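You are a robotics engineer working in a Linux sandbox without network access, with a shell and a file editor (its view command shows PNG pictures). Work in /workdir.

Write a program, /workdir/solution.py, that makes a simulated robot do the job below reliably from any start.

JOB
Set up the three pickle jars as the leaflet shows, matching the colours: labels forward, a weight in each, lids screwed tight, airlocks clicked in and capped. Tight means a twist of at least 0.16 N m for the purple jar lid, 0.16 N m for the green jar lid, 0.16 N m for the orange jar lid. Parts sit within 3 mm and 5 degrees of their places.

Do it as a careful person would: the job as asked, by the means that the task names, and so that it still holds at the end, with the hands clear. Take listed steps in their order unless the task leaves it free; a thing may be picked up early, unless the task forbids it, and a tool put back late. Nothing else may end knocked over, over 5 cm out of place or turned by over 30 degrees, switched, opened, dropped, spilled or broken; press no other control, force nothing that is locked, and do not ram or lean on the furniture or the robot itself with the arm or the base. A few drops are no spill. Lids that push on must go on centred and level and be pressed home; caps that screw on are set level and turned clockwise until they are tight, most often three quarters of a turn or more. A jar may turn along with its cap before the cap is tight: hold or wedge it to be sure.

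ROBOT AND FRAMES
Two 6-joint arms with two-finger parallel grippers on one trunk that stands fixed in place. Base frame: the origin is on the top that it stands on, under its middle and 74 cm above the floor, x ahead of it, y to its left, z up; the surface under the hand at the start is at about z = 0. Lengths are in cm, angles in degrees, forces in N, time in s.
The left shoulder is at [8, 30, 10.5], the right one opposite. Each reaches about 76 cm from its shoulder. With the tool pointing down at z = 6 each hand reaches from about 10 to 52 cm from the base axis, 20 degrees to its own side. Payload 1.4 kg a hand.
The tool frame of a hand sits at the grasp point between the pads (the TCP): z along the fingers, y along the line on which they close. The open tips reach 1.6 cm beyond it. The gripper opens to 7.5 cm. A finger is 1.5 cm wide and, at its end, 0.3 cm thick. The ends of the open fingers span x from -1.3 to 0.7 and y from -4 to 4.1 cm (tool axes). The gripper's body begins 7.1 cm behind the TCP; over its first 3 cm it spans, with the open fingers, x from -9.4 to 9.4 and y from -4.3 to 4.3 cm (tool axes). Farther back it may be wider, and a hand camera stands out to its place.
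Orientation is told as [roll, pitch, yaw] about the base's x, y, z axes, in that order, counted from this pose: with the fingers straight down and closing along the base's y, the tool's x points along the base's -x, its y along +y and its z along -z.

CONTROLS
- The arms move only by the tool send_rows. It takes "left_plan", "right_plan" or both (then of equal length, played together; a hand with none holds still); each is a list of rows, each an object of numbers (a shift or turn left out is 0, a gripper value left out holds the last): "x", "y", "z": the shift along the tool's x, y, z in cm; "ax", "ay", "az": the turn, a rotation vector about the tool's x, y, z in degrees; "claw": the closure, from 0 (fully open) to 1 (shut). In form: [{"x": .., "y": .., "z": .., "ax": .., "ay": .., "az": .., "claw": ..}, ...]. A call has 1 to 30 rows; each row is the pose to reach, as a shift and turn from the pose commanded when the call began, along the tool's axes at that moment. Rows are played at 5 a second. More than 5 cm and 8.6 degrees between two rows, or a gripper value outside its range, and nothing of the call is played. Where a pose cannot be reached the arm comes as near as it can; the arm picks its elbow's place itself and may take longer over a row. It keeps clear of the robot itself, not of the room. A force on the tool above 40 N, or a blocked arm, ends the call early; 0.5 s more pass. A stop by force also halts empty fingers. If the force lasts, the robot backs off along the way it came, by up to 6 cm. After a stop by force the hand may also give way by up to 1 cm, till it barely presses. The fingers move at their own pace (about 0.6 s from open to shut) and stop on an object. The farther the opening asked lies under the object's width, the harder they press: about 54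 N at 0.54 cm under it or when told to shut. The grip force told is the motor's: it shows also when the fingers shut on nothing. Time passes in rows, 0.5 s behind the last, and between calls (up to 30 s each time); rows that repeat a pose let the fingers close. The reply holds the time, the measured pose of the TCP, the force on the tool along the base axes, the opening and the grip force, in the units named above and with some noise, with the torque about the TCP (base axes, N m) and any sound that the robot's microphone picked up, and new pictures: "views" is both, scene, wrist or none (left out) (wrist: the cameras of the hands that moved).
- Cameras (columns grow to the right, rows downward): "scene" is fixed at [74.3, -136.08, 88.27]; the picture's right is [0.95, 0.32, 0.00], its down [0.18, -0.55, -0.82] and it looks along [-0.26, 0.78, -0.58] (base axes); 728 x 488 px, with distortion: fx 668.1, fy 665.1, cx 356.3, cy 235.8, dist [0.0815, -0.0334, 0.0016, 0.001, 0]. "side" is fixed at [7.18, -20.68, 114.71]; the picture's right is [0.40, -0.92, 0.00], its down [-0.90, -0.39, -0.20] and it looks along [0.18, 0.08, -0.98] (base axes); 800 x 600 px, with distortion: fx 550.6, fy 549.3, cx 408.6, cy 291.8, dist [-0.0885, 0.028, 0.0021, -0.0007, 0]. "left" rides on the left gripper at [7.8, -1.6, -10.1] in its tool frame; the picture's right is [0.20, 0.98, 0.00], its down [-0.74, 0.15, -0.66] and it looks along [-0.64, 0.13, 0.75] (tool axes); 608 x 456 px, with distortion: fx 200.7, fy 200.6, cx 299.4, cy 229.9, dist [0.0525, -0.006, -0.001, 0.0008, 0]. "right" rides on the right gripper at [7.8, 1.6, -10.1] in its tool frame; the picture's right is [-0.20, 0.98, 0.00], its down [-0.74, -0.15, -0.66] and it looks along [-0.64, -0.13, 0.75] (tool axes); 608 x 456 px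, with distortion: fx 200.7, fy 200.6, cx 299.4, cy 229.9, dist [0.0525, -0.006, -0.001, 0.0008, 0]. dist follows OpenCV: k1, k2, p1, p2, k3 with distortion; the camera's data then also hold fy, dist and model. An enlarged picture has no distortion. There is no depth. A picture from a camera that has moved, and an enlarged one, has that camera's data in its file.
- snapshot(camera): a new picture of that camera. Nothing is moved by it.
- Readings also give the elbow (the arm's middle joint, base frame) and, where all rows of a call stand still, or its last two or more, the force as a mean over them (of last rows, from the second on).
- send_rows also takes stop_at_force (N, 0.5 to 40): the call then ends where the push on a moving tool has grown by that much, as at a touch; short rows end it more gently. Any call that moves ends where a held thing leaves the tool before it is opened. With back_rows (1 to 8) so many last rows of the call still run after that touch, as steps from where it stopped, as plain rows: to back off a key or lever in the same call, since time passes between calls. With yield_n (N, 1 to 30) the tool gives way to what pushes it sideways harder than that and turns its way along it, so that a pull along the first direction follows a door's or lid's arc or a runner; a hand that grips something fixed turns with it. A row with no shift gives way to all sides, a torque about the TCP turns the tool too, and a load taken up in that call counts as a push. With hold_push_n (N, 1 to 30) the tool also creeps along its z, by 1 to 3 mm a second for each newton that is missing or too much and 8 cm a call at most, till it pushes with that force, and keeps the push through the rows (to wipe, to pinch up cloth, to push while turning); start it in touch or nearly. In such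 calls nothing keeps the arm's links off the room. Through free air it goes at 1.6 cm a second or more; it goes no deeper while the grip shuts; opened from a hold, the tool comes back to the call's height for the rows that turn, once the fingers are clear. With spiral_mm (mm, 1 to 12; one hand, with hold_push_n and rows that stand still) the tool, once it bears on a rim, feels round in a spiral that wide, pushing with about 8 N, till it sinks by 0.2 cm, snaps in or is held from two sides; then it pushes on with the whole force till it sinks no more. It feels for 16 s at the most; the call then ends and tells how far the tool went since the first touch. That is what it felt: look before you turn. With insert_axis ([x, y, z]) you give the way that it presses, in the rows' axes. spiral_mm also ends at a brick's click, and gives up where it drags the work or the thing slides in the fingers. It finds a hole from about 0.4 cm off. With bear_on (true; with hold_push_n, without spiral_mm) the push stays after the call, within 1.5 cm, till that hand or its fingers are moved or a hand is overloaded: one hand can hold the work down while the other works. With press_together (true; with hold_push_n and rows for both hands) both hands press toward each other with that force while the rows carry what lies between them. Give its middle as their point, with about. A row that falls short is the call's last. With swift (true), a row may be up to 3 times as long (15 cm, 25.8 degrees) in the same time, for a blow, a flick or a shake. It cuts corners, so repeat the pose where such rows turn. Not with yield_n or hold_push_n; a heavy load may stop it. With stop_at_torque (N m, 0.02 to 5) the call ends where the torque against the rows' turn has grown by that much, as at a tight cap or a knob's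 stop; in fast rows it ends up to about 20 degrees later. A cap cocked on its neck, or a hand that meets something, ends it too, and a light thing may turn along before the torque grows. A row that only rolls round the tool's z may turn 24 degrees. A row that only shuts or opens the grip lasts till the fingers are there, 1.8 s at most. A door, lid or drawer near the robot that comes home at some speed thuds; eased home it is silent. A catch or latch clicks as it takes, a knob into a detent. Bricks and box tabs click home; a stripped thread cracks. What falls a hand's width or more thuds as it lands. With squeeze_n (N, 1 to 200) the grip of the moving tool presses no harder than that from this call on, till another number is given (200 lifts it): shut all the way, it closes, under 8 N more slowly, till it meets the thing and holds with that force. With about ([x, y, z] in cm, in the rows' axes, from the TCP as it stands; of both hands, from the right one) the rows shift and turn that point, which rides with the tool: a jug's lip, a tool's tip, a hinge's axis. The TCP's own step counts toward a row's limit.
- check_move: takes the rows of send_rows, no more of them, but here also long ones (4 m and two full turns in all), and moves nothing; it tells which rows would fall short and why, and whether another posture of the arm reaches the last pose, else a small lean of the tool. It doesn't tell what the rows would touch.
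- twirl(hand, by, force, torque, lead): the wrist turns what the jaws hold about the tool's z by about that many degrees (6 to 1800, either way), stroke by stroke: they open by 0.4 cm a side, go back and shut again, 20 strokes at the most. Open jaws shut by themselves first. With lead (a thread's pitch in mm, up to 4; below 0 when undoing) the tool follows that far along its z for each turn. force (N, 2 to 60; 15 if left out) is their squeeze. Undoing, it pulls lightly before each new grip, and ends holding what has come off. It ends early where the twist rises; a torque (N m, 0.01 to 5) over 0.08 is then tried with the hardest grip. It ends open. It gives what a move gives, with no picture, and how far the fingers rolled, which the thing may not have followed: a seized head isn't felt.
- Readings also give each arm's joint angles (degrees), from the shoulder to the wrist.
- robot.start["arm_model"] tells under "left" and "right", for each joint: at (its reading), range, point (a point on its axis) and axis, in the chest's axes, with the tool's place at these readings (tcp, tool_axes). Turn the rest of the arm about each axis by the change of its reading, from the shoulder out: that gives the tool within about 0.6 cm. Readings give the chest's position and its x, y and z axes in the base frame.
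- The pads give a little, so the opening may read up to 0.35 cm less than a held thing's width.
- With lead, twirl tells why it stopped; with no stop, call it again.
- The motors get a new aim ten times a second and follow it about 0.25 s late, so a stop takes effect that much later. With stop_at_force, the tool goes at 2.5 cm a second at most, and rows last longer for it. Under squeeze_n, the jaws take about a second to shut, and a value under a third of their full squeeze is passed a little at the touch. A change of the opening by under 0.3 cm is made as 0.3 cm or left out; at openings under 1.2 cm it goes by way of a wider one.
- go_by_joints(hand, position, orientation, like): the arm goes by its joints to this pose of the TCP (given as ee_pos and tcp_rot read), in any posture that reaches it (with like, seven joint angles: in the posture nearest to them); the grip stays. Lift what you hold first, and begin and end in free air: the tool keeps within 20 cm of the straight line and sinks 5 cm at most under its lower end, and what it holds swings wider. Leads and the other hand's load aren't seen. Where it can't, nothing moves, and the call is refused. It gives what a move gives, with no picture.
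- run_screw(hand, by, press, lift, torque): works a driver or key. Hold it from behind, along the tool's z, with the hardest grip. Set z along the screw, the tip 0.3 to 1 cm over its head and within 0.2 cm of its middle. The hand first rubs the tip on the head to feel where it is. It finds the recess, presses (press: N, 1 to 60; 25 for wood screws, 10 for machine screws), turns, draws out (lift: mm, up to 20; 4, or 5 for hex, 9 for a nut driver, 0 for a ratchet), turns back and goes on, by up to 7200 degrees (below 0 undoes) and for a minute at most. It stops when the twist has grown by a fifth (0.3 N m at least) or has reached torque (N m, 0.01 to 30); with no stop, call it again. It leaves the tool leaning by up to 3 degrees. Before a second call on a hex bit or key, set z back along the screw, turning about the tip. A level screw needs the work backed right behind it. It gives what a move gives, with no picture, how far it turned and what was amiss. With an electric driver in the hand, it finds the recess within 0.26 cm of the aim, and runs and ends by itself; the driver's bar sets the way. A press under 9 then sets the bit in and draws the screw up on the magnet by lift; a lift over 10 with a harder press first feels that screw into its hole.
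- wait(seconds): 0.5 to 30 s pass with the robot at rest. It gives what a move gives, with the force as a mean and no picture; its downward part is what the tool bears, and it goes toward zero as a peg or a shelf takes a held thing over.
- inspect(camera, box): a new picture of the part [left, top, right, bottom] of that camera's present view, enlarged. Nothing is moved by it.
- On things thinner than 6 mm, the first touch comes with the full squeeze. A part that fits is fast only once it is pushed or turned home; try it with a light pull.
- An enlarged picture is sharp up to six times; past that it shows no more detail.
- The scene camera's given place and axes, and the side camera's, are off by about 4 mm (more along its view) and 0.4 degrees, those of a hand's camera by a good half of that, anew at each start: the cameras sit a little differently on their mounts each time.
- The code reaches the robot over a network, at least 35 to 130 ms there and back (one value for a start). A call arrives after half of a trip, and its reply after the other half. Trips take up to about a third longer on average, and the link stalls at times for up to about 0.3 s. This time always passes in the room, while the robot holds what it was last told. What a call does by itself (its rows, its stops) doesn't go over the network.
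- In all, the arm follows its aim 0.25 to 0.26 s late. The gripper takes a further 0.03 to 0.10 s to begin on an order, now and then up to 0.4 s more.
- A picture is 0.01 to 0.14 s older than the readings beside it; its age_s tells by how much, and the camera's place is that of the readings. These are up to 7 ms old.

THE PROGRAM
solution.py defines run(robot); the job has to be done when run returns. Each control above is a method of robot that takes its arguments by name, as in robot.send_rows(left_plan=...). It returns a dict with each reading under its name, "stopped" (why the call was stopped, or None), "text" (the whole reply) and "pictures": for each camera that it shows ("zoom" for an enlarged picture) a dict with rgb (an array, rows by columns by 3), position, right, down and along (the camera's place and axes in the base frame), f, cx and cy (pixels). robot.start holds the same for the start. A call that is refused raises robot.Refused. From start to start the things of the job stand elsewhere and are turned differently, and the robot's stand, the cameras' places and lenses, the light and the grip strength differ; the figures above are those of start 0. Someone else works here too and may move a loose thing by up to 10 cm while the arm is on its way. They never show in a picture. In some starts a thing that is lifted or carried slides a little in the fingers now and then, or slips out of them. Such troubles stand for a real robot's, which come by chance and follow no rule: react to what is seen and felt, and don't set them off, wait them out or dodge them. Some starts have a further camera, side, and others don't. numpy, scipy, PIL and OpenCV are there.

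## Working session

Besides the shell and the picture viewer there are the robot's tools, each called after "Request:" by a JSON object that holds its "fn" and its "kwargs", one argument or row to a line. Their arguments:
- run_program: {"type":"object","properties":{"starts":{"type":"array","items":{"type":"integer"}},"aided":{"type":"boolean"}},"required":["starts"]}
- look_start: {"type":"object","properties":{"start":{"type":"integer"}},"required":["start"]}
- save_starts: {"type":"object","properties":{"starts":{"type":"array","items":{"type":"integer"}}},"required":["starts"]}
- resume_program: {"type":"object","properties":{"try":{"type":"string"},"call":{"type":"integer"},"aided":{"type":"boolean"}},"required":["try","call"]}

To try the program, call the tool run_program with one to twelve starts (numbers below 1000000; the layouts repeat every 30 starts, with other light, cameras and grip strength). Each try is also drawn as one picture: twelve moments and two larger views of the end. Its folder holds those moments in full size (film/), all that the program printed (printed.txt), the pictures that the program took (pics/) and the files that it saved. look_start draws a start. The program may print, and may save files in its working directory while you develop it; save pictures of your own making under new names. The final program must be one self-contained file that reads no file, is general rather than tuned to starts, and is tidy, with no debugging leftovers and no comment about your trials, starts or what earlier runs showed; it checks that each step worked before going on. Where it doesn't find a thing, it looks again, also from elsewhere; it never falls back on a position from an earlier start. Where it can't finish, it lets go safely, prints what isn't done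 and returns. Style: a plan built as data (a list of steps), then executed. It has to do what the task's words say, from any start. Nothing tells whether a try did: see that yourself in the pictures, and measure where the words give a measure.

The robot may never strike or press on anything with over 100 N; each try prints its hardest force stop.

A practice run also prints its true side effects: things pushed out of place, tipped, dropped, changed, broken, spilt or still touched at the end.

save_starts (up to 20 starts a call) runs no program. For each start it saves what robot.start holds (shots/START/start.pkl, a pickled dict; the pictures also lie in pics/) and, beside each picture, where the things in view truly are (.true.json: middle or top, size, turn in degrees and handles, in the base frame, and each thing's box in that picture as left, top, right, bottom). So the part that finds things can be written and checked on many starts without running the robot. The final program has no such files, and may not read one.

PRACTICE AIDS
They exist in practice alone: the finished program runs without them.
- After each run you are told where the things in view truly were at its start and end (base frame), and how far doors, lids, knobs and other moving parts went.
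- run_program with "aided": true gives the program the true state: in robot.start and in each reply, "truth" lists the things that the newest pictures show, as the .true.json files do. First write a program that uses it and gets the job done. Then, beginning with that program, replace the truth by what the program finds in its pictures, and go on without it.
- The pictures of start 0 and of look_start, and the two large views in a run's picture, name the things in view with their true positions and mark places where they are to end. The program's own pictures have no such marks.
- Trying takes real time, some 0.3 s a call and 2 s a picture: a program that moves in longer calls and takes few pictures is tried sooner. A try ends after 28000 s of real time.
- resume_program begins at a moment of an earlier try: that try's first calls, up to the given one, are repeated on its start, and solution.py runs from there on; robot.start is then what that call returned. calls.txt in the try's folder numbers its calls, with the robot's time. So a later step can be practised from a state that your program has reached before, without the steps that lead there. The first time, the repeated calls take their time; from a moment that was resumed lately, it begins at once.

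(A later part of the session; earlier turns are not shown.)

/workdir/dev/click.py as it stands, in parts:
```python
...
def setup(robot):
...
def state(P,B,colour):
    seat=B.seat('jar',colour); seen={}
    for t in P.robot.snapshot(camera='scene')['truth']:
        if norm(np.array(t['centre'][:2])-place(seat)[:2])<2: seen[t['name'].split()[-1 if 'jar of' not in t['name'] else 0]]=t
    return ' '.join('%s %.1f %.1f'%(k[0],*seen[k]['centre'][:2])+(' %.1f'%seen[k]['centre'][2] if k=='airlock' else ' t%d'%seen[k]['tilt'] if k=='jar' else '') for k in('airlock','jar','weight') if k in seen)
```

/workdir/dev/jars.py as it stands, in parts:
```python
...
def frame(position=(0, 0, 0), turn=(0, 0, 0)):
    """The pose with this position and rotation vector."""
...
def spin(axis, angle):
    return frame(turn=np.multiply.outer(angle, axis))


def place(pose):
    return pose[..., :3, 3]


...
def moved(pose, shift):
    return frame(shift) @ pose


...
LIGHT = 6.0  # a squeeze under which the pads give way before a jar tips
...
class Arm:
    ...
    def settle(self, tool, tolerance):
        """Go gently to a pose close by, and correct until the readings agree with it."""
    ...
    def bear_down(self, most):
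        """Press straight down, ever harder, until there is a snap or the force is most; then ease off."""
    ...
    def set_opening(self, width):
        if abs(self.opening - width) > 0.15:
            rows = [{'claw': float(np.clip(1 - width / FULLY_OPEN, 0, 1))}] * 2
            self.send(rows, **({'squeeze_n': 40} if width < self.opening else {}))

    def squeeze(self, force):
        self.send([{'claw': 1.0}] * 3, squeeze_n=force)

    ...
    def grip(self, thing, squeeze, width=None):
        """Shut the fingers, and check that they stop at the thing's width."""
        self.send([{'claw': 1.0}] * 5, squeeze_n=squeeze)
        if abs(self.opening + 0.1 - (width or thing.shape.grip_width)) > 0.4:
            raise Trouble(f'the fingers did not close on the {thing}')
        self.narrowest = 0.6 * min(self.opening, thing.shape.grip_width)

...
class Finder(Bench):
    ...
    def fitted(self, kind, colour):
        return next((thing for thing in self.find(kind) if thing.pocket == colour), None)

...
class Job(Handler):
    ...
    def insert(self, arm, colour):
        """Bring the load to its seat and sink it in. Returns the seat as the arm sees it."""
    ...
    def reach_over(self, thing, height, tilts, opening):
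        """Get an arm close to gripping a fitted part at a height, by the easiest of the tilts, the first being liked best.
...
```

Request:
{"fn": "resume_program", "kwargs": {
  "try": "047_start200",
  "call": 1078,
  "aided": true
}}

```text
start 200: the program ran to its end; ended at 1857 s after 87 calls; force stops 0; side effects: none; picture: runs/051_start200/film.png
truly, at the start (base frame, cm): jar of cabbage middle [18.5, -2.8, 4.7], turned 98.0 degrees; pickle weight middle [30.5, -30.7, 1.2], turned -124.0 degrees; airlock cap middle [81.3, -30.2, 0.8], turned -76.0 degrees; jar of beans middle [29.8, 26.2, 4.7], turned 149.0 degrees; pickle weight middle [30.2, -18.1, 1.2], turned -178.0 degrees; airlock cap middle [57.6, -39.9, 0.8], turned 152.0 degrees; jar of carrots middle [42.2, -31.9, 4.7], turned -61.0 degrees; pickle weight middle [33.7, -45.7, 1.2], turned 60.0 degrees; airlock cap middle [64.9, -20.9, 0.8], turned -179.0 degrees; purple jar lid middle [24.7, 15.0, 1.2], turned -179.0 degrees; purple airlock middle [55.3, -28.9, 1.5], turned -17.0 degrees; green jar lid middle [20.7, -20.3, 1.2], turned 75.0 degrees; green airlock middle [56.9, -58.8, 1.5], turned 21.0 degrees; orange jar lid middle [38.9, 3.3, 1.2], turned 48.0 degrees; orange airlock middle [47.9, -47.4, 1.5], turned -134.0 degrees; airlock stand middle [65.8, -33.9, 0.9], turned -45.0 degrees
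truly, at the end (base frame, cm): jar of cabbage middle [33.3, -9.2, 5.5], turned -46.0 degrees; pickle weight middle [40.4, -16.2, 8.4], turned -101.0 degrees; airlock cap middle [36.5, 12.0, 0.8], turned -21.0 degrees; jar of beans middle [40.3, -16.3, 5.5], turned -46.0 degrees; pickle weight middle [33.3, -9.1, 8.4], turned 156.0 degrees; airlock cap middle [57.6, -39.9, 0.8], turned 152.0 degrees; jar of carrots middle [47.3, -23.3, 5.5], turned -45.0 degrees; pickle weight middle [47.2, -23.4, 8.4], turned 96.0 degrees; airlock cap middle [64.9, -20.9, 0.8], turned -179.0 degrees; purple jar lid middle [33.3, -9.2, 10.0], turned 145.0 degrees; purple airlock middle [20.4, -35.3, 1.5], turned -59.0 degrees; green jar lid middle [40.3, -16.3, 10.0], turned 89.0 degrees; green airlock middle [40.3, -16.3, 13.7], turned 122.0 degrees; orange jar lid middle [47.3, -23.3, 10.0], turned -11.0 degrees; orange airlock middle [47.3, -23.3, 13.7], turned -170.0 degrees; leaflet middle [68.0, 1.5, 13.3], turned -54.0 degrees
.68  16.48] F [ 1.6  0.  18.4] w 2.86
eased    a 40.3 -16.3 13.7 j 40.2 -16.3 t0 w 40.3 -16.3 | tcp [ 40.04 -16.68  16.8 ] F [ 2.4  1.5 -0.2] w 2.86
slack    a 40.2 -16.3 13.7 j 40.2 -16.3 t0 w 40.2 -16.3 | tcp [ 40.05 -16.63  16.83] F [3.  0.5 0.8] w 2.93
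open     a 40.2 -16.3 13.7 j 40.2 -16.3 t0 w 40.3 -16.2 | tcp [ 39.99 -16.65  16.84] F [-0.9 -0.1 -1.3] w 4.53
off 0.25 seen [ 40.2  -16.57  15.84] lean 0.8 y [-0.34  0.94  0.  ]
settled  a 40.2 -16.3 13.7 j 40.2 -16.3 t0 w 40.3 -16.2 | tcp [ 39.8  -16.48  16.9 ] F [-0.4  0.3 -1.1] w 4.53
light    a 40.2 -16.2 13.7 j 40.2 -16.2 t0 w 40.3 -16.2 | tcp [ 39.84 -16.42  16.88] F [ 1.3 -0.8  1.5] w 2.93
hard     a 40.2 -16.2 13.7 j 40.2 -16.2 t0 w 40.3 -16.2 | tcp [ 39.93 -16.51  16.85] F [-3.3 -1.6 -1.4] w 2.86
F9       a 40.2 -16.2 13.7 j 40.2 -16.2 t0 w 40.3 -16.2 | tcp [ 39.85 -16.45  16.73] F [-1.3 -1.4  6.4] w 2.86
F16      a 40.2 -16.2 13.7 j 40.2 -16.3 t0 w 40.3 -16.2 | tcp [ 39.84 -16.51  16.66] F [ 0.  -0.3 13.9] w 2.86
snap0 22 a 40.2 -16.2 13.7 j 40.2 -16.2 t0 w 40.3 -16.2 | tcp [ 39.72 -16.48  16.58] F [ 0.4 -0.7 20.3] w 2.86
eased    a 40.2 -16.2 13.7 j 40.2 -16.3 t0 w 40.3 -16.2 | tcp [ 39.9  -16.46  16.83] F [-2.  -1.4  0.2] w 2.86
slack    a 40.2 -16.2 13.7 j 40.2 -16.2 t0 w 40.3 -16.2 | tcp [ 39.92 -16.45  16.84] F [-2.9 -1.5 -0.1] w 2.93
open     a 40.2 -16.3 13.7 j 40.2 -16.3 t0 w 40.3 -16.2 | tcp [ 39.97 -16.39  16.88] F [-1.9 -0.1 -1.6] w 4.53
off -0.25 seen [ 40.2  -16.56  15.85] lean 0.8 y [-0.34  0.94  0.  ]
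settled  a 40.2 -16.3 13.7 j 40.2 -16.3 t0 w 40.3 -16.2 | tcp [ 39.96 -16.93  16.85] F [ 0.8 -0.1 -1. ] w 4.53
light    a 40.4 -16.4 13.7 j 40.3 -16.3 t1 w 40.4 -16.3 | tcp [ 39.98 -16.77  16.9 ] F [-2.4 -0.4  0.8] w 2.93
hard     a 40.4 -16.4 13.7 j 40.3 -16.3 t1 w 40.4 -16.3 | tcp [ 39.99 -16.82  16.88] F [-0.6  0.3 -0.1] w 2.86
F9       a 40.3 -16.4 13.7 j 40.3 -16.3 t0 w 40.4 -16.3 | tcp [ 39.92 -16.82  16.79] F [ 0.1  1.8 10.4] w 2.86
F16      a 40.3 -16.3 13.7 j 40.3 -16.3 t0 w 40.4 -16.3 | tcp [ 39.85 -16.87  16.68] F [ 0.2  2.3 17.2] w 2.86
snap0 22 a 40.3 -16.3 13.7 j 40.3 -16.3 t0 w 40.4 -16.2 | tcp [ 39.71 -16.87  16.56] F [-0.3  0.9 20.6] w 2.86
eased    a 40.3 -16.3 13.7 j 40.3 -16.3 t0 w 40.4 -16.3 | tcp [ 39.95 -16.81  16.84] F [-2.3 -0.2  0.4] w 2.86
slack    a 40.3 -16.3 13.7 j 40.3 -16.3 t0 w 40.4 -16.2 | tcp [ 39.92 -16.78  16.82] F [0.6 1.1 3.1] w 2.93
open     a 40.3 -16.3 13.7 j 40.3 -16.3 t0 w 40.4 -16.2 | tcp [ 39.89 -16.72  16.85] F [-0.2 -0.1 -0.2] w 4.53
```

```bash
cd /workdir && cat runs/051_start200/printed.txt | cut -c1-200 | head -16; cat runs/051_start200/log.txt | grep -v "^\[.*~" | head -24 | cut -c1-200
```

```text
[('purple jar', 'purple'), ('weight', 'green'), ('cap', None), ('green jar', 'green'), ('weight', 'purple'), ('cap', None), ('orange jar', 'orange'), ('weight', 'orange'), ('cap', None), ('purple lid'
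off 0.0 seen [ 40.27 -16.44  15.89] lean 0.8 y [-0.34  0.94  0.  ]
settled  a 40.3 -16.2 13.8 j 40.3 -16.2 t0 w 40.3 -16.2 | tcp [ 40.   -16.49  16.81] F [2.6 1.  1.1] w 4.55
light    a 40.3 -16.3 13.8 j 40.3 -16.2 t0 w 40.3 -16.2 | tcp [ 40.04 -16.56  16.85] F [-0.4 -0.2 -0.1] w 2.93
hard     a 40.3 -16.3 13.8 j 40.3 -16.2 t0 w 40.3 -16.2 | tcp [ 40.04 -16.56  16.85] F [ 0.2 -0.6  0.7] w 2.86
F9       a 40.3 -16.3 13.8 j 40.3 -16.2 t0 w 40.3 -16.2 | tcp [ 40.02 -16.59  16.72] F [0.6 0.6 9.5] w 2.86
F16      a 40.3 -16.3 13.8 j 40.3 -16.2 t0 w 40.3 -16.2 | tcp [ 39.95 -16.55  16.63] F [ 2.   0.3 14.6] w 2.86
snap1 22 a 40.3 -16.3 13.7 j 40.3 -16.2 t0 w 40.3 -16.2 | tcp [ 39.85 -16.68  16.48] F [ 1.6  0.  18.4] w 2.86
eased    a 40.3 -16.3 13.7 j 40.2 -16.3 t0 w 40.3 -16.3 | tcp [ 40.04 -16.68  16.8 ] F [ 2.4  1.5 -0.2] w 2.86
slack    a 40.2 -16.3 13.7 j 40.2 -16.3 t0 w 40.2 -16.3 | tcp [ 40.05 -16.63  16.83] F [3.  0.5 0.8] w 2.93
open     a 40.2 -16.3 13.7 j 40.2 -16.3 t0 w 40.3 -16.2 | tcp [ 39.99 -16.65  16.84] F [-0.9 -0.1 -1.3] w 4.53
off 0.25 seen [ 40.2  -16.57  15.84] lean 0.8 y [-0.34  0.94  0.  ]
settled  a 40.2 -16.3 13.7 j 40.2 -16.3 t0 w 40.3 -16.2 | tcp [ 39.8  -16.48  16.9 ] F [-0.4  0.3 -1.1] w 4.53
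light    a 40.2 -16.2 13.7 j 40.2 -16.2 t0 w 40.3 -16.2 | tcp [ 39.84 -16.42  16.88] F [ 1.3 -0.8  1.5] w 2.93
hard     a 40.2 -16.2 13.7 j 40.2 -16.2 t0 w 40.3 -16.2 | tcp [ 39.93 -16.51  16.85] F [-3.3 -1.6 -1.4] w 2.86
F9       a 40.2 -16.2 13.7 j 40.2 -16.2 t0 w 40.3 -16.2 | tcp [ 39.85 -16.45  16.73] F [-1.3 -1.4  6.4] w 2.86
[1] send_rows {'right_plan': 1} t 1779.0 pos [39.01, -16.52, 20.52] F [-2.2, -1.2, -1.5] T [0.04, 0.01, -0.02] w 4.55 0.0
[3] send_rows {'right_plan': 7, 'stop_at_force': 9.0} t 1781.7 pos [39.87, -16.25, 17.26] F [1.1, 1.0, 0.9] T [0.0, 0.04, 0.0] w 4.55 0.0
[4] send_rows {'right_plan': 1, 'stop_at_force': 9.0} t 1782.5 pos [39.81, -16.15, 17.05] F [2.6, 1.0, 1.1] T [0.03, 0.01, 0.01] w 4.55 0.0
[5] send_rows {'right_plan': 5, 'squeeze_n': 6.0} t 1785.5 pos [39.85, -16.22, 17.09] F [0.15, -0.1, -0.22] T [-0.01, 0.01, -0.01] w 2.93 6.3
[6] send_rows {'right_plan': 3, 'squeeze_n': 200} t 1786.8 pos [39.85, -16.22, 17.09] F [0.21, -0.27, -0.12] T [-0.04, 0.05, -0.02] w 2.86 52.1
[7] send_rows {'right_plan': 3} t 1788.2 pos [39.86, -16.21, 17.04] F [-1.94, -0.46, 0.21] T [-0.02, -0.06, 0.0] w 2.86 51.7
[8] send_rows {'right_plan': 3} t 1789.5 pos [39.84, -16.22, 17.02] F [2.72, 1.15, 6.92] T [-0.03, 0.0, 0.01] w 2.86 51.5
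[9] send_rows {'right_plan': 3} t 1790.7 pos [39.83, -16.25, 16.96] F [0.27, 0.26, 8.62] T [0.0, -0.03, 0.01] w 2.86 52.5
[10] send_rows {'right_plan': 3} t 1792.0 pos [39.78, -16.27, 16.94] F [1.75, 1.42, 11.74] T [-0.01, -0.03, -0.03] w 2.86 51.8
[11] send_rows {'right_plan': 3} t 1793.3 pos [39.81, -16.23, 16.89] F [-1.28, -0.42, 9.64] T [0.05, -0.06, 0.05] w 2.86 52.0
[12] send_rows {'right_plan': 3} t 1794.5 pos [39.76, -16.21, 16.86] F [0.54, 0.51, 14.2] T [0.0, -0.07, -0.01] w 2.86 51.3
[13] send_rows {'right_plan': 3} t 1795.9 pos [39.69, -16.26, 16.85] F [-0.42, -0.28, 14.15] T [0.04, -0.12, -0.03] w 2.86 51.8
[14] send_rows {'right_plan': 3} t 1797.1 pos [39.66, -16.34, 16.71] F [1.72, 1.1, 18.47] T [-0.07, -0.01, -0.01] w 2.86 51.0 heard: snap
[15] send_rows {'right_plan': 8} t 1799.4 pos [39.85, -16.34, 17.04] F [2.4, 1.5, -0.2] T [-0.01, -0.03, -0.03] w 2.86 51.5
[16] send_rows {'right_plan': 3, 'squeeze_n': 1} t 1800.8 pos [39.86, -16.29, 17.07] F [0.23, 0.16, -0.09] T [-0.04, -0.02, 0.0] w 2.93 5.4
[17] send_rows {'right_plan': 2} t 1802.2 pos [39.8, -16.31, 17.08] F [-0.61, -0.1, -1.98] T [-0.03, 0.02, -0.02] w 4.53 0.1
[18] send_rows {'right_plan': 4} t 1803.7 pos [39.86, -16.27, 20.13] F [-2.9, -1.3, -2.9] T [0.02, -0.01, -0.03] w 4.53 0.1
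[19] send_rows {'right_plan': 1} t 1804.6 pos [39.28, -16.54, 20.39] F [2.3, 1.4, 0.7] T [0.0, 0.0, 0.01] w 4.53 0.1
[21] send_rows {'right_plan': 7, 'stop_at_force': 9.0} t 1807.6 pos [39.46, -16.09, 17.21] F [2.0, 0.8, 0.8] T [0.0, 0.01, -0.01] w 4.53 0.1
[22] send_rows {'right_plan': 1, 'stop_at_force': 9.0} t 1808.4 pos [39.57, -16.09, 17.07] F [4.0, 0.7, 1.3] T [-0.03, 0.05, -0.02] w 4.53 0.1
[23] send_rows {'right_plan': 1, 'stop_at_force': 9.0} t 1809.2 pos [39.61, -16.14, 17.14] F [-0.4, 0.3, -1.1] T [-0.01, 0.01, -0.02] w 4.53 0.1
[24] send_rows {'right_plan': 5, 'squeeze_n': 6.0} t 1812.2 pos [39.64, -16.08, 17.13] F [0.6, 0.06, 0.75] T [0.03, 0.06, 0.01] w 2.93 6.1
[25] send_rows {'right_plan': 3, 'squeeze_n': 200} t 1813.5 pos [39.74, -16.17, 17.1] F [-1.72, -0.83, 0.17] T [-0.01, 0.01, -0.01] w 2.86 50.9
[26] send_rows {'right_plan': 3} t 1814.9 pos [39.68, -16.16, 17.06] F [0.63, -0.02, 3.67] T [0.05, 0.06, 0.0] w 2.86 51.3
```

```bash
cd /workdir/dev && cat > probe_click.py <<'EOF'
import sys; sys.path.insert(0,'/workdir/dev')
from click import *
def run(robot):
    P,B=setup(robot); colour='green'; airlock=B.fitted('airlock',colour); opening=4.5
    arm,tool,seen=B.reach_over(airlock,5.6,(15,10,20,30,40),opening)
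    base=moved(tool,place(seen@frame(5.6*Z))-place(airlock.pose)-5.6*Z)
    for off,roll in ((0.3,0),(-0.45,0),(0.5,0),(0,2.5),(0,-2.5)):
        def say(tag): print('%-6s'%tag,state(P,B,colour),'| tcp',place(arm.tool),'F',arm.force)
        print('off',off,'roll',roll)
        arm.settle(moved(base,off*tool[:3,1])@frame(Z)@spin(X,roll)@frame(-Z),0.1)
        arm.grip(airlock,LIGHT)
        arm.squeeze(200); say('hard')
        snaps=arm.snaps; arm.bear_down(32 if off==0.3 else 18); say('eased%d'%(arm.snaps-snaps))
        arm.squeeze(1); say('slack')
        arm.set_opening(opening); say('open')
EOF
cp probe_click.py ../solution.py
```

```text
(no output)
```

Request:
{"fn": "resume_program", "kwargs": {
  "try": "047_start200",
  "call": 1078,
  "aided": true
}}

```text
start 200: the program ran to its end; ended at 1886 s after 103 calls; force stops 0; side effects: none; picture: runs/052_start200/film.png
truly, at the start (base frame, cm): jar of cabbage middle [18.5, -2.8, 4.7], turned 98.0 degrees; pickle weight middle [30.5, -30.7, 1.2], turned -124.0 degrees; airlock cap middle [81.3, -30.2, 0.8], turned -76.0 degrees; jar of beans middle [29.8, 26.2, 4.7], turned 149.0 degrees; pickle weight middle [30.2, -18.1, 1.2], turned -178.0 degrees; airlock cap middle [57.6, -39.9, 0.8], turned 152.0 degrees; jar of carrots middle [42.2, -31.9, 4.7], turned -61.0 degrees; pickle weight middle [33.7, -45.7, 1.2], turned 60.0 degrees; airlock cap middle [64.9, -20.9, 0.8], turned -179.0 degrees; purple jar lid middle [24.7, 15.0, 1.2], turned -179.0 degrees; purple airlock middle [55.3, -28.9, 1.5], turned -17.0 degrees; green jar lid middle [20.7, -20.3, 1.2], turned 75.0 degrees; green airlock middle [56.9, -58.8, 1.5], turned 21.0 degrees; orange jar lid middle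 [38.9, 3.3, 1.2], turned 48.0 degrees; orange airlock middle [47.9, -47.4, 1.5], turned -134.0 degrees; airlock stand middle [65.8, -33.9, 0.9], turned -45.0 degrees
truly, at the end (base frame, cm): jar of cabbage middle [33.3, -9.2, 5.5], turned -46.0 degrees; pickle weight middle [40.3, -16.2, 8.4], turned -100.0 degrees; airlock cap middle [36.5, 12.0, 0.8], turned -21.0 degrees; jar of beans middle [40.3, -16.2, 5.5], turned -45.0 degrees; pickle weight middle [33.3, -9.1, 8.4], turned 156.0 degrees; airlock cap middle [57.6, -39.9, 0.8], turned 152.0 degrees; jar of carrots middle [47.3, -23.3, 5.5], turned -45.0 degrees; pickle weight middle [47.2, -23.4, 8.4], turned 96.0 degrees; airlock cap middle [64.9, -20.9, 0.8], turned -179.0 degrees; purple jar lid middle [33.3, -9.2, 10.0], turned 145.0 degrees; purple airlock middle [20.4, -35.3, 1.5], turned -59.0 degrees; green jar lid middle [40.3, -16.2, 10.0], turned 89.0 degrees; green airlock middle [40.3, -16.2, 13.7], turned 121.0 degrees; orange jar lid middle [47.3, -23.3, 10.0], turned -11.0 degrees; orange airlock middle [47.3, -23.3, 13.7], turned -170.0 degrees; airlock stand middle [63.9, -33.5, 0.9], turned -49.0 degrees
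[('purple jar', 'purple'), ('weight', 'green'), ('cap', None), ('green jar', 'green'), ('weight', 'purple'), ('cap', None), ('orange jar', 'orange'), ('weight', 'orange'), ('cap', None), ('purple lid', 'purple'), ('purple airlock', None), ('green lid', 'green'), ('green airlock', 'green'), ('orange lid', 'orange'), ('orange airlock', 'orange'), ('rack', None), ('stand', None), ('leaflet', None)]
off 0.3 roll 0
hard   a 40.3 -16.1 13.9 j 40.3 -16.2 t0 w 40.3 -16.2 | tcp [ 39.98 -16.31  16.93] F [-0.4 -0.6 -0.9]
eased1 a 40.3 -16.0 13.8 j 40.3 -16.2 t1 w 40.3 -16.2 | tcp [ 39.99 -16.3   16.86] F [-1.1 -0.6 -0.3]
slack  a 40.3 -16.1 13.8 j 40.3 -16.2 t1 w 40.3 -16.2 | tcp [ 39.96 -16.3   16.82] F [-1.9 -1.1  0.4]
open   a 40.3 -16.3 13.7 j 40.3 -16.3 t0 w 40.3 -16.3 | tcp [ 39.96 -16.36  17.02] F [-1.8 -0.6 -1.6]
off -0.45 roll 0
hard   a 40.4 -16.5 13.7 j 40.3 -16.3 t1 w 40.3 -16.3 | tcp [ 40.21 -16.85  16.84] F [-2.6 -0.7  0.1]
eased0 a 40.3 -16.4 13.7 j 40.3 -16.3 t0 w 40.3 -16.3 | tcp [ 40.11 -16.82  16.82] F [1.9 2.2 3.7]
slack  a 40.3 -16.4 13.7 j 40.3 -16.3 t0 w 40.3 -16.3 | tcp [ 40.13 -16.69  16.81] F [-2.5 -1.  -0.5]
open   a 40.3 -16.3 13.7 j 40.3 -16.3 t0 w 40.3 -16.3 | tcp [ 40.2  -16.78  16.85] F [-3.3 -1.  -0.5]
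off 0.5 roll 0
hard   a 40.2 -16.1 13.7 j 40.2 -16.2 t1 w 40.2 -16.1 | tcp [ 39.83 -16.24  16.76] F [-2.2 -1.2  0.3]
eased0 a 40.2 -16.1 13.7 j 40.2 -16.2 t1 w 40.2 -16.2 | tcp [ 39.83 -16.33  16.75] F [2.9 0.8 2.3]
slack  a 40.2 -16.1 13.7 j 40.2 -16.2 t1 w 40.2 -16.2 | tcp [ 39.85 -16.31  16.74] F [2.2 0.  1.2]
open   a 40.3 -16.2 13.7 j 40.3 -16.2 t0 w 40.3 -16.2 | tcp [ 39.85 -16.36  16.72] F [-0.2 -1.1 -0.9]
off 0 roll 2.5
hard   a 40.3 -16.2 13.7 j 40.3 -16.2 t0 w 40.3 -16.2 | tcp [ 39.91 -16.59  16.81] F [ 0.  -0.1  0.3]
eased0 a 40.3 -16.2 13.7 j 40.3 -16.2 t0 w 40.3 -16.2 | tcp [ 39.85 -16.42  16.86] F [ 2.1 -0.1  2.4]
slack  a 40.3 -16.2 13.7 j 40.3 -16.2 t0 w 40.3 -16.2 | tcp [ 39.84 -16.41  16.86] F [3.9 0.7 2.7]
open   a 40.3 -16.2 13.7 j 40.3 -16.2 t0 w 40.3 -16.2 | tcp [ 39.85 -16.44  16.85] F [-0.1 -1.   0. ]
off 0 roll -2.5
hard   a 40.3 -16.3 13.7 j 40.3 -16.2 t0 w 40.3 -16.2 | tcp [ 40.03 -16.53  16.92] F [2.1 0.7 4.5]
eased0 a 40.3 -16.3 13.7 j 40.3 -16.2 t0 w 40.3 -16.2 | tcp [ 40.14 -16.65  16.92] F [0.  0.3 2.9]
slack  a 40.3 -16.3 13.7 j 40.3 -16.2 t0 w 40.3 -16.2 | tcp [ 40.09 -16.6   16.94] F [2.2 1.2 4.1]
open   a 40.3 -16.2 13.7 j 40.3 -16.2 t0 w 40.3 -16.2 | tcp [ 40.   -16.6   16.81] F [2.2 1.3 0.5]
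```

```bash
cd /workdir && tail -n +2 runs/052_start200/printed.txt | cut -c1-200
```

```text
off 0.3 roll 0
hard   a 40.3 -16.1 13.9 j 40.3 -16.2 t0 w 40.3 -16.2 | tcp [ 39.98 -16.31  16.93] F [-0.4 -0.6 -0.9]
eased1 a 40.3 -16.0 13.8 j 40.3 -16.2 t1 w 40.3 -16.2 | tcp [ 39.99 -16.3   16.86] F [-1.1 -0.6 -0.3]
slack  a 40.3 -16.1 13.8 j 40.3 -16.2 t1 w 40.3 -16.2 | tcp [ 39.96 -16.3   16.82] F [-1.9 -1.1  0.4]
open   a 40.3 -16.3 13.7 j 40.3 -16.3 t0 w 40.3 -16.3 | tcp [ 39.96 -16.36  17.02] F [-1.8 -0.6 -1.6]
off -0.45 roll 0
hard   a 40.4 -16.5 13.7 j 40.3 -16.3 t1 w 40.3 -16.3 | tcp [ 40.21 -16.85  16.84] F [-2.6 -0.7  0.1]
eased0 a 40.3 -16.4 13.7 j 40.3 -16.3 t0 w 40.3 -16.3 | tcp [ 40.11 -16.82  16.82] F [1.9 2.2 3.7]
slack  a 40.3 -16.4 13.7 j 40.3 -16.3 t0 w 40.3 -16.3 | tcp [ 40.13 -16.69  16.81] F [-2.5 -1.  -0.5]
open   a 40.3 -16.3 13.7 j 40.3 -16.3 t0 w 40.3 -16.3 | tcp [ 40.2  -16.78  16.85] F [-3.3 -1.  -0.5]
off 0.5 roll 0
hard   a 40.2 -16.1 13.7 j 40.2 -16.2 t1 w 40.2 -16.1 | tcp [ 39.83 -16.24  16.76] F [-2.2 -1.2  0.3]
eased0 a 40.2 -16.1 13.7 j 40.2 -16.2 t1 w 40.2 -16.2 | tcp [ 39.83 -16.33  16.75] F [2.9 0.8 2.3]
slack  a 40.2 -16.1 13.7 j 40.2 -16.2 t1 w 40.2 -16.2 | tcp [ 39.85 -16.31  16.74] F [2.2 0.  1.2]
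open   a 40.3 -16.2 13.7 j 40.3 -16.2 t0 w 40.3 -16.2 | tcp [ 39.85 -16.36  16.72] F [-0.2 -1.1 -0.9]
off 0 roll 2.5
hard   a 40.3 -16.2 13.7 j 40.3 -16.2 t0 w 40.3 -16.2 | tcp [ 39.91 -16.59  16.81] F [ 0.  -0.1  0.3]
eased0 a 40.3 -16.2 13.7 j 40.3 -16.2 t0 w 40.3 -16.2 | tcp [ 39.85 -16.42  16.86] F [ 2.1 -0.1  2.4]
slack  a 40.3 -16.2 13.7 j 40.3 -16.2 t0 w 40.3 -16.2 | tcp [ 39.84 -16.41  16.86] F [3.9 0.7 2.7]
open   a 40.3 -16.2 13.7 j 40.3 -16.2 t0 w 40.3 -16.2 | tcp [ 39.85 -16.44  16.85] F [-0.1 -1.   0. ]
off 0 roll -2.5
hard   a 40.3 -16.3 13.7 j 40.3 -16.2 t0 w 40.3 -16.2 | tcp [ 40.03 -16.53  16.92] F [2.1 0.7 4.5]
eased0 a 40.3 -16.3 13.7 j 40.3 -16.2 t0 w 40.3 -16.2 | tcp [ 40.14 -16.65  16.92] F [0.  0.3 2.9]
slack  a 40.3 -16.3 13.7 j 40.3 -16.2 t0 w 40.3 -16.2 | tcp [ 40.09 -16.6   16.94] F [2.2 1.2 4.1]
open   a 40.3 -16.2 13.7 j 40.3 -16.2 t0 w 40.3 -16.2 | tcp [ 40.   -16.6   16.81] F [2.2 1.3 0.5]
```

```bash
cd /workdir && python - <<'EOF'
import glob,numpy as np
for f in sorted(glob.glob('runs/047_start*/calls.txt')):
    L=[l.split() for l in open(f) if l[0].isdigit()]
    t=np.array([float(l[1]) for l in L]); k=[l[3] for l in L]; d=np.diff(t,prepend=0).round(1)
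    i=0
    while i<len(L):
        j=i
        while j<len(L) and k[j]=='send_rows': j+=1
        seg=d[i:j]
        # a run of at least 6 calls of 1.1..1.5 s
        run=0
        for m,x in enumerate(seg):
            if 1.0<=x<=1.6: run+=1
            else:
                if run>=6 and m+3<=len(seg) and j-i<26: print(f[14:17],L[i+m][0],' '.join(map(str,seg[max(0,m-run-2):m+5])))
                run=0
        i=j+1
EOF
```

```text
200 1012 0.8 2.9 1.2 1.3 1.2 1.2 1.3 1.2 1.2 1.3 1.2 1.2 1.2 3.5 1.6 1.2 1.5
200 1092 0.9 2.8 1.2 1.3 1.2 1.2 1.2 1.2 1.3 1.2 1.2 2.3 2.0 1.2 1.2
200 1139 2.5 2.9 1.2 1.2 1.2 1.2 1.3 1.2 1.3 1.2 1.2 1.2 2.3 1.7 1.0 1.4
201 722 0.8 3.0 1.2 1.2 1.2 1.2 1.2 1.2 1.2 1.2 1.2 2.8 1.2 1.0 1.4
201 794 0.8 2.8 1.2 1.2 1.2 1.2 1.2 1.2 1.2 1.2 2.0 1.8 1.0 1.4
201 846 0.8 2.8 1.2 1.2 1.2 1.2 1.2 1.2 1.2 1.3 1.2 1.2 2.4 1.2 1.0 1.2
202 849 2.4 2.8 1.3 1.2 1.2 1.2 1.2 1.2 1.2 1.2 1.2 2.6 1.3 1.0 1.4
202 921 0.8 2.8 1.2 1.2 1.3 1.2 1.2 1.2 1.2 1.2 2.0 1.3 1.2 1.2
202 969 1.1 2.8 1.2 1.2 1.2 1.2 1.2 1.2 1.3 1.2 2.1 1.4 1.2 1.4
203 828 0.7 2.8 1.2 1.2 1.2 1.1 1.2 1.2 1.2 1.2 1.1 1.2 3.0 1.5 1.0 1.2
203 874 0.7 2.8 1.2 1.2 1.1 1.2 1.2 1.2 1.1 1.2 1.2 2.0 1.4 1.6 1.2
203 933 0.7 2.8 1.2 1.2 1.2 1.1 1.2 1.2 1.2 1.1 1.2 1.2 1.2 1.1 2.4 1.4 1.2 1.1
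204 774 0.8 2.8 1.2 1.2 1.2 1.1 1.2 1.2 1.3 1.2 1.1 1.2 4.4 1.2 1.2 1.2
204 825 2.8 1.7 1.1 1.3 1.2 1.2 1.1 1.2 1.2 1.2 2.4 1.2 1.4 1.4
204 877 0.8 2.8 1.2 1.2 1.2 1.1 1.2 1.2 1.2 1.2 1.8 1.4 1.2 1.4
205 1121 0.8 2.7 1.2 1.2 1.2 1.2 1.2 1.1 1.2 1.2 1.2 1.2 2.4 2.4 1.2 1.4
205 1167 0.8 2.8 1.2 1.1 1.2 1.2 1.2 1.3 1.2 2.0 1.2 1.2 1.1
205 1221 0.8 2.6 1.2 1.2 1.1 1.2 1.2 1.2 1.1 1.2 2.0 1.2 1.0 1.1
206 678 2.3 2.6 1.1 1.2 1.2 1.1 1.2 1.1 1.2 1.2 1.1 2.2 1.6 1.0 1.3
206 734 0.8 2.7 1.2 1.2 1.1 1.2 1.1 1.2 1.2 1.1 1.2 1.1 1.3 1.1 1.2 2.7 1.2 1.1 1.4
206 786 0.8 2.7 1.2 1.2 1.1 1.2 1.1 1.2 1.1 1.2 1.9 1.2 1.2 1.1
207 854 0.8 3.2 1.2 1.2 1.2 1.2 1.2 1.2 1.1 1.2 1.2 1.6 2.1 1.2 1.2
208 992 2.3 2.6 1.1 1.2 1.2 1.1 1.2 1.2 1.1 1.2 1.2 1.2 1.1 3.4 1.2 1.2 1.1
208 1048 0.8 2.8 1.2 1.1 1.2 1.2 1.2 1.3 1.1 1.2 1.2 1.2 1.1 1.2 2.8 1.1 1.0 1.4
208 1101 0.8 2.8 1.1 1.2 1.2 1.1 1.2 1.2 1.2 1.2 1.2 2.2 1.2 1.0 1.2
209 1006 0.8 2.8 1.3 1.2 1.2 1.2 1.2 1.2 1.4 1.2 2.2 1.2 1.3 1.2
210 918 0.8 2.8 1.1 1.2 1.2 1.1 1.2 1.2 1.1 1.2 2.2 1.3 1.2 1.4
210 969 0.8 2.7 1.2 1.2 1.1 1.2 1.2 1.1 1.2 1.2 1.2 1.1 2.4 1.8 1.1 1.4
211 787 0.7 2.8 1.2 1.2 1.1 1.2 1.2 1.2 1.1 1.2 1.2 1.1 3.4 1.2 1.0 1.2
211 873 0.8 2.6 1.2 1.1 1.2 1.2 1.2 1.1 1.2 1.2 1.2 2.3 3.2 1.2 1.4
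211 973 0.7 2.8 1.2 1.2 1.1 1.2 1.2 1.2 1.1 1.2 2.2 1.5 1.1 1.4
```

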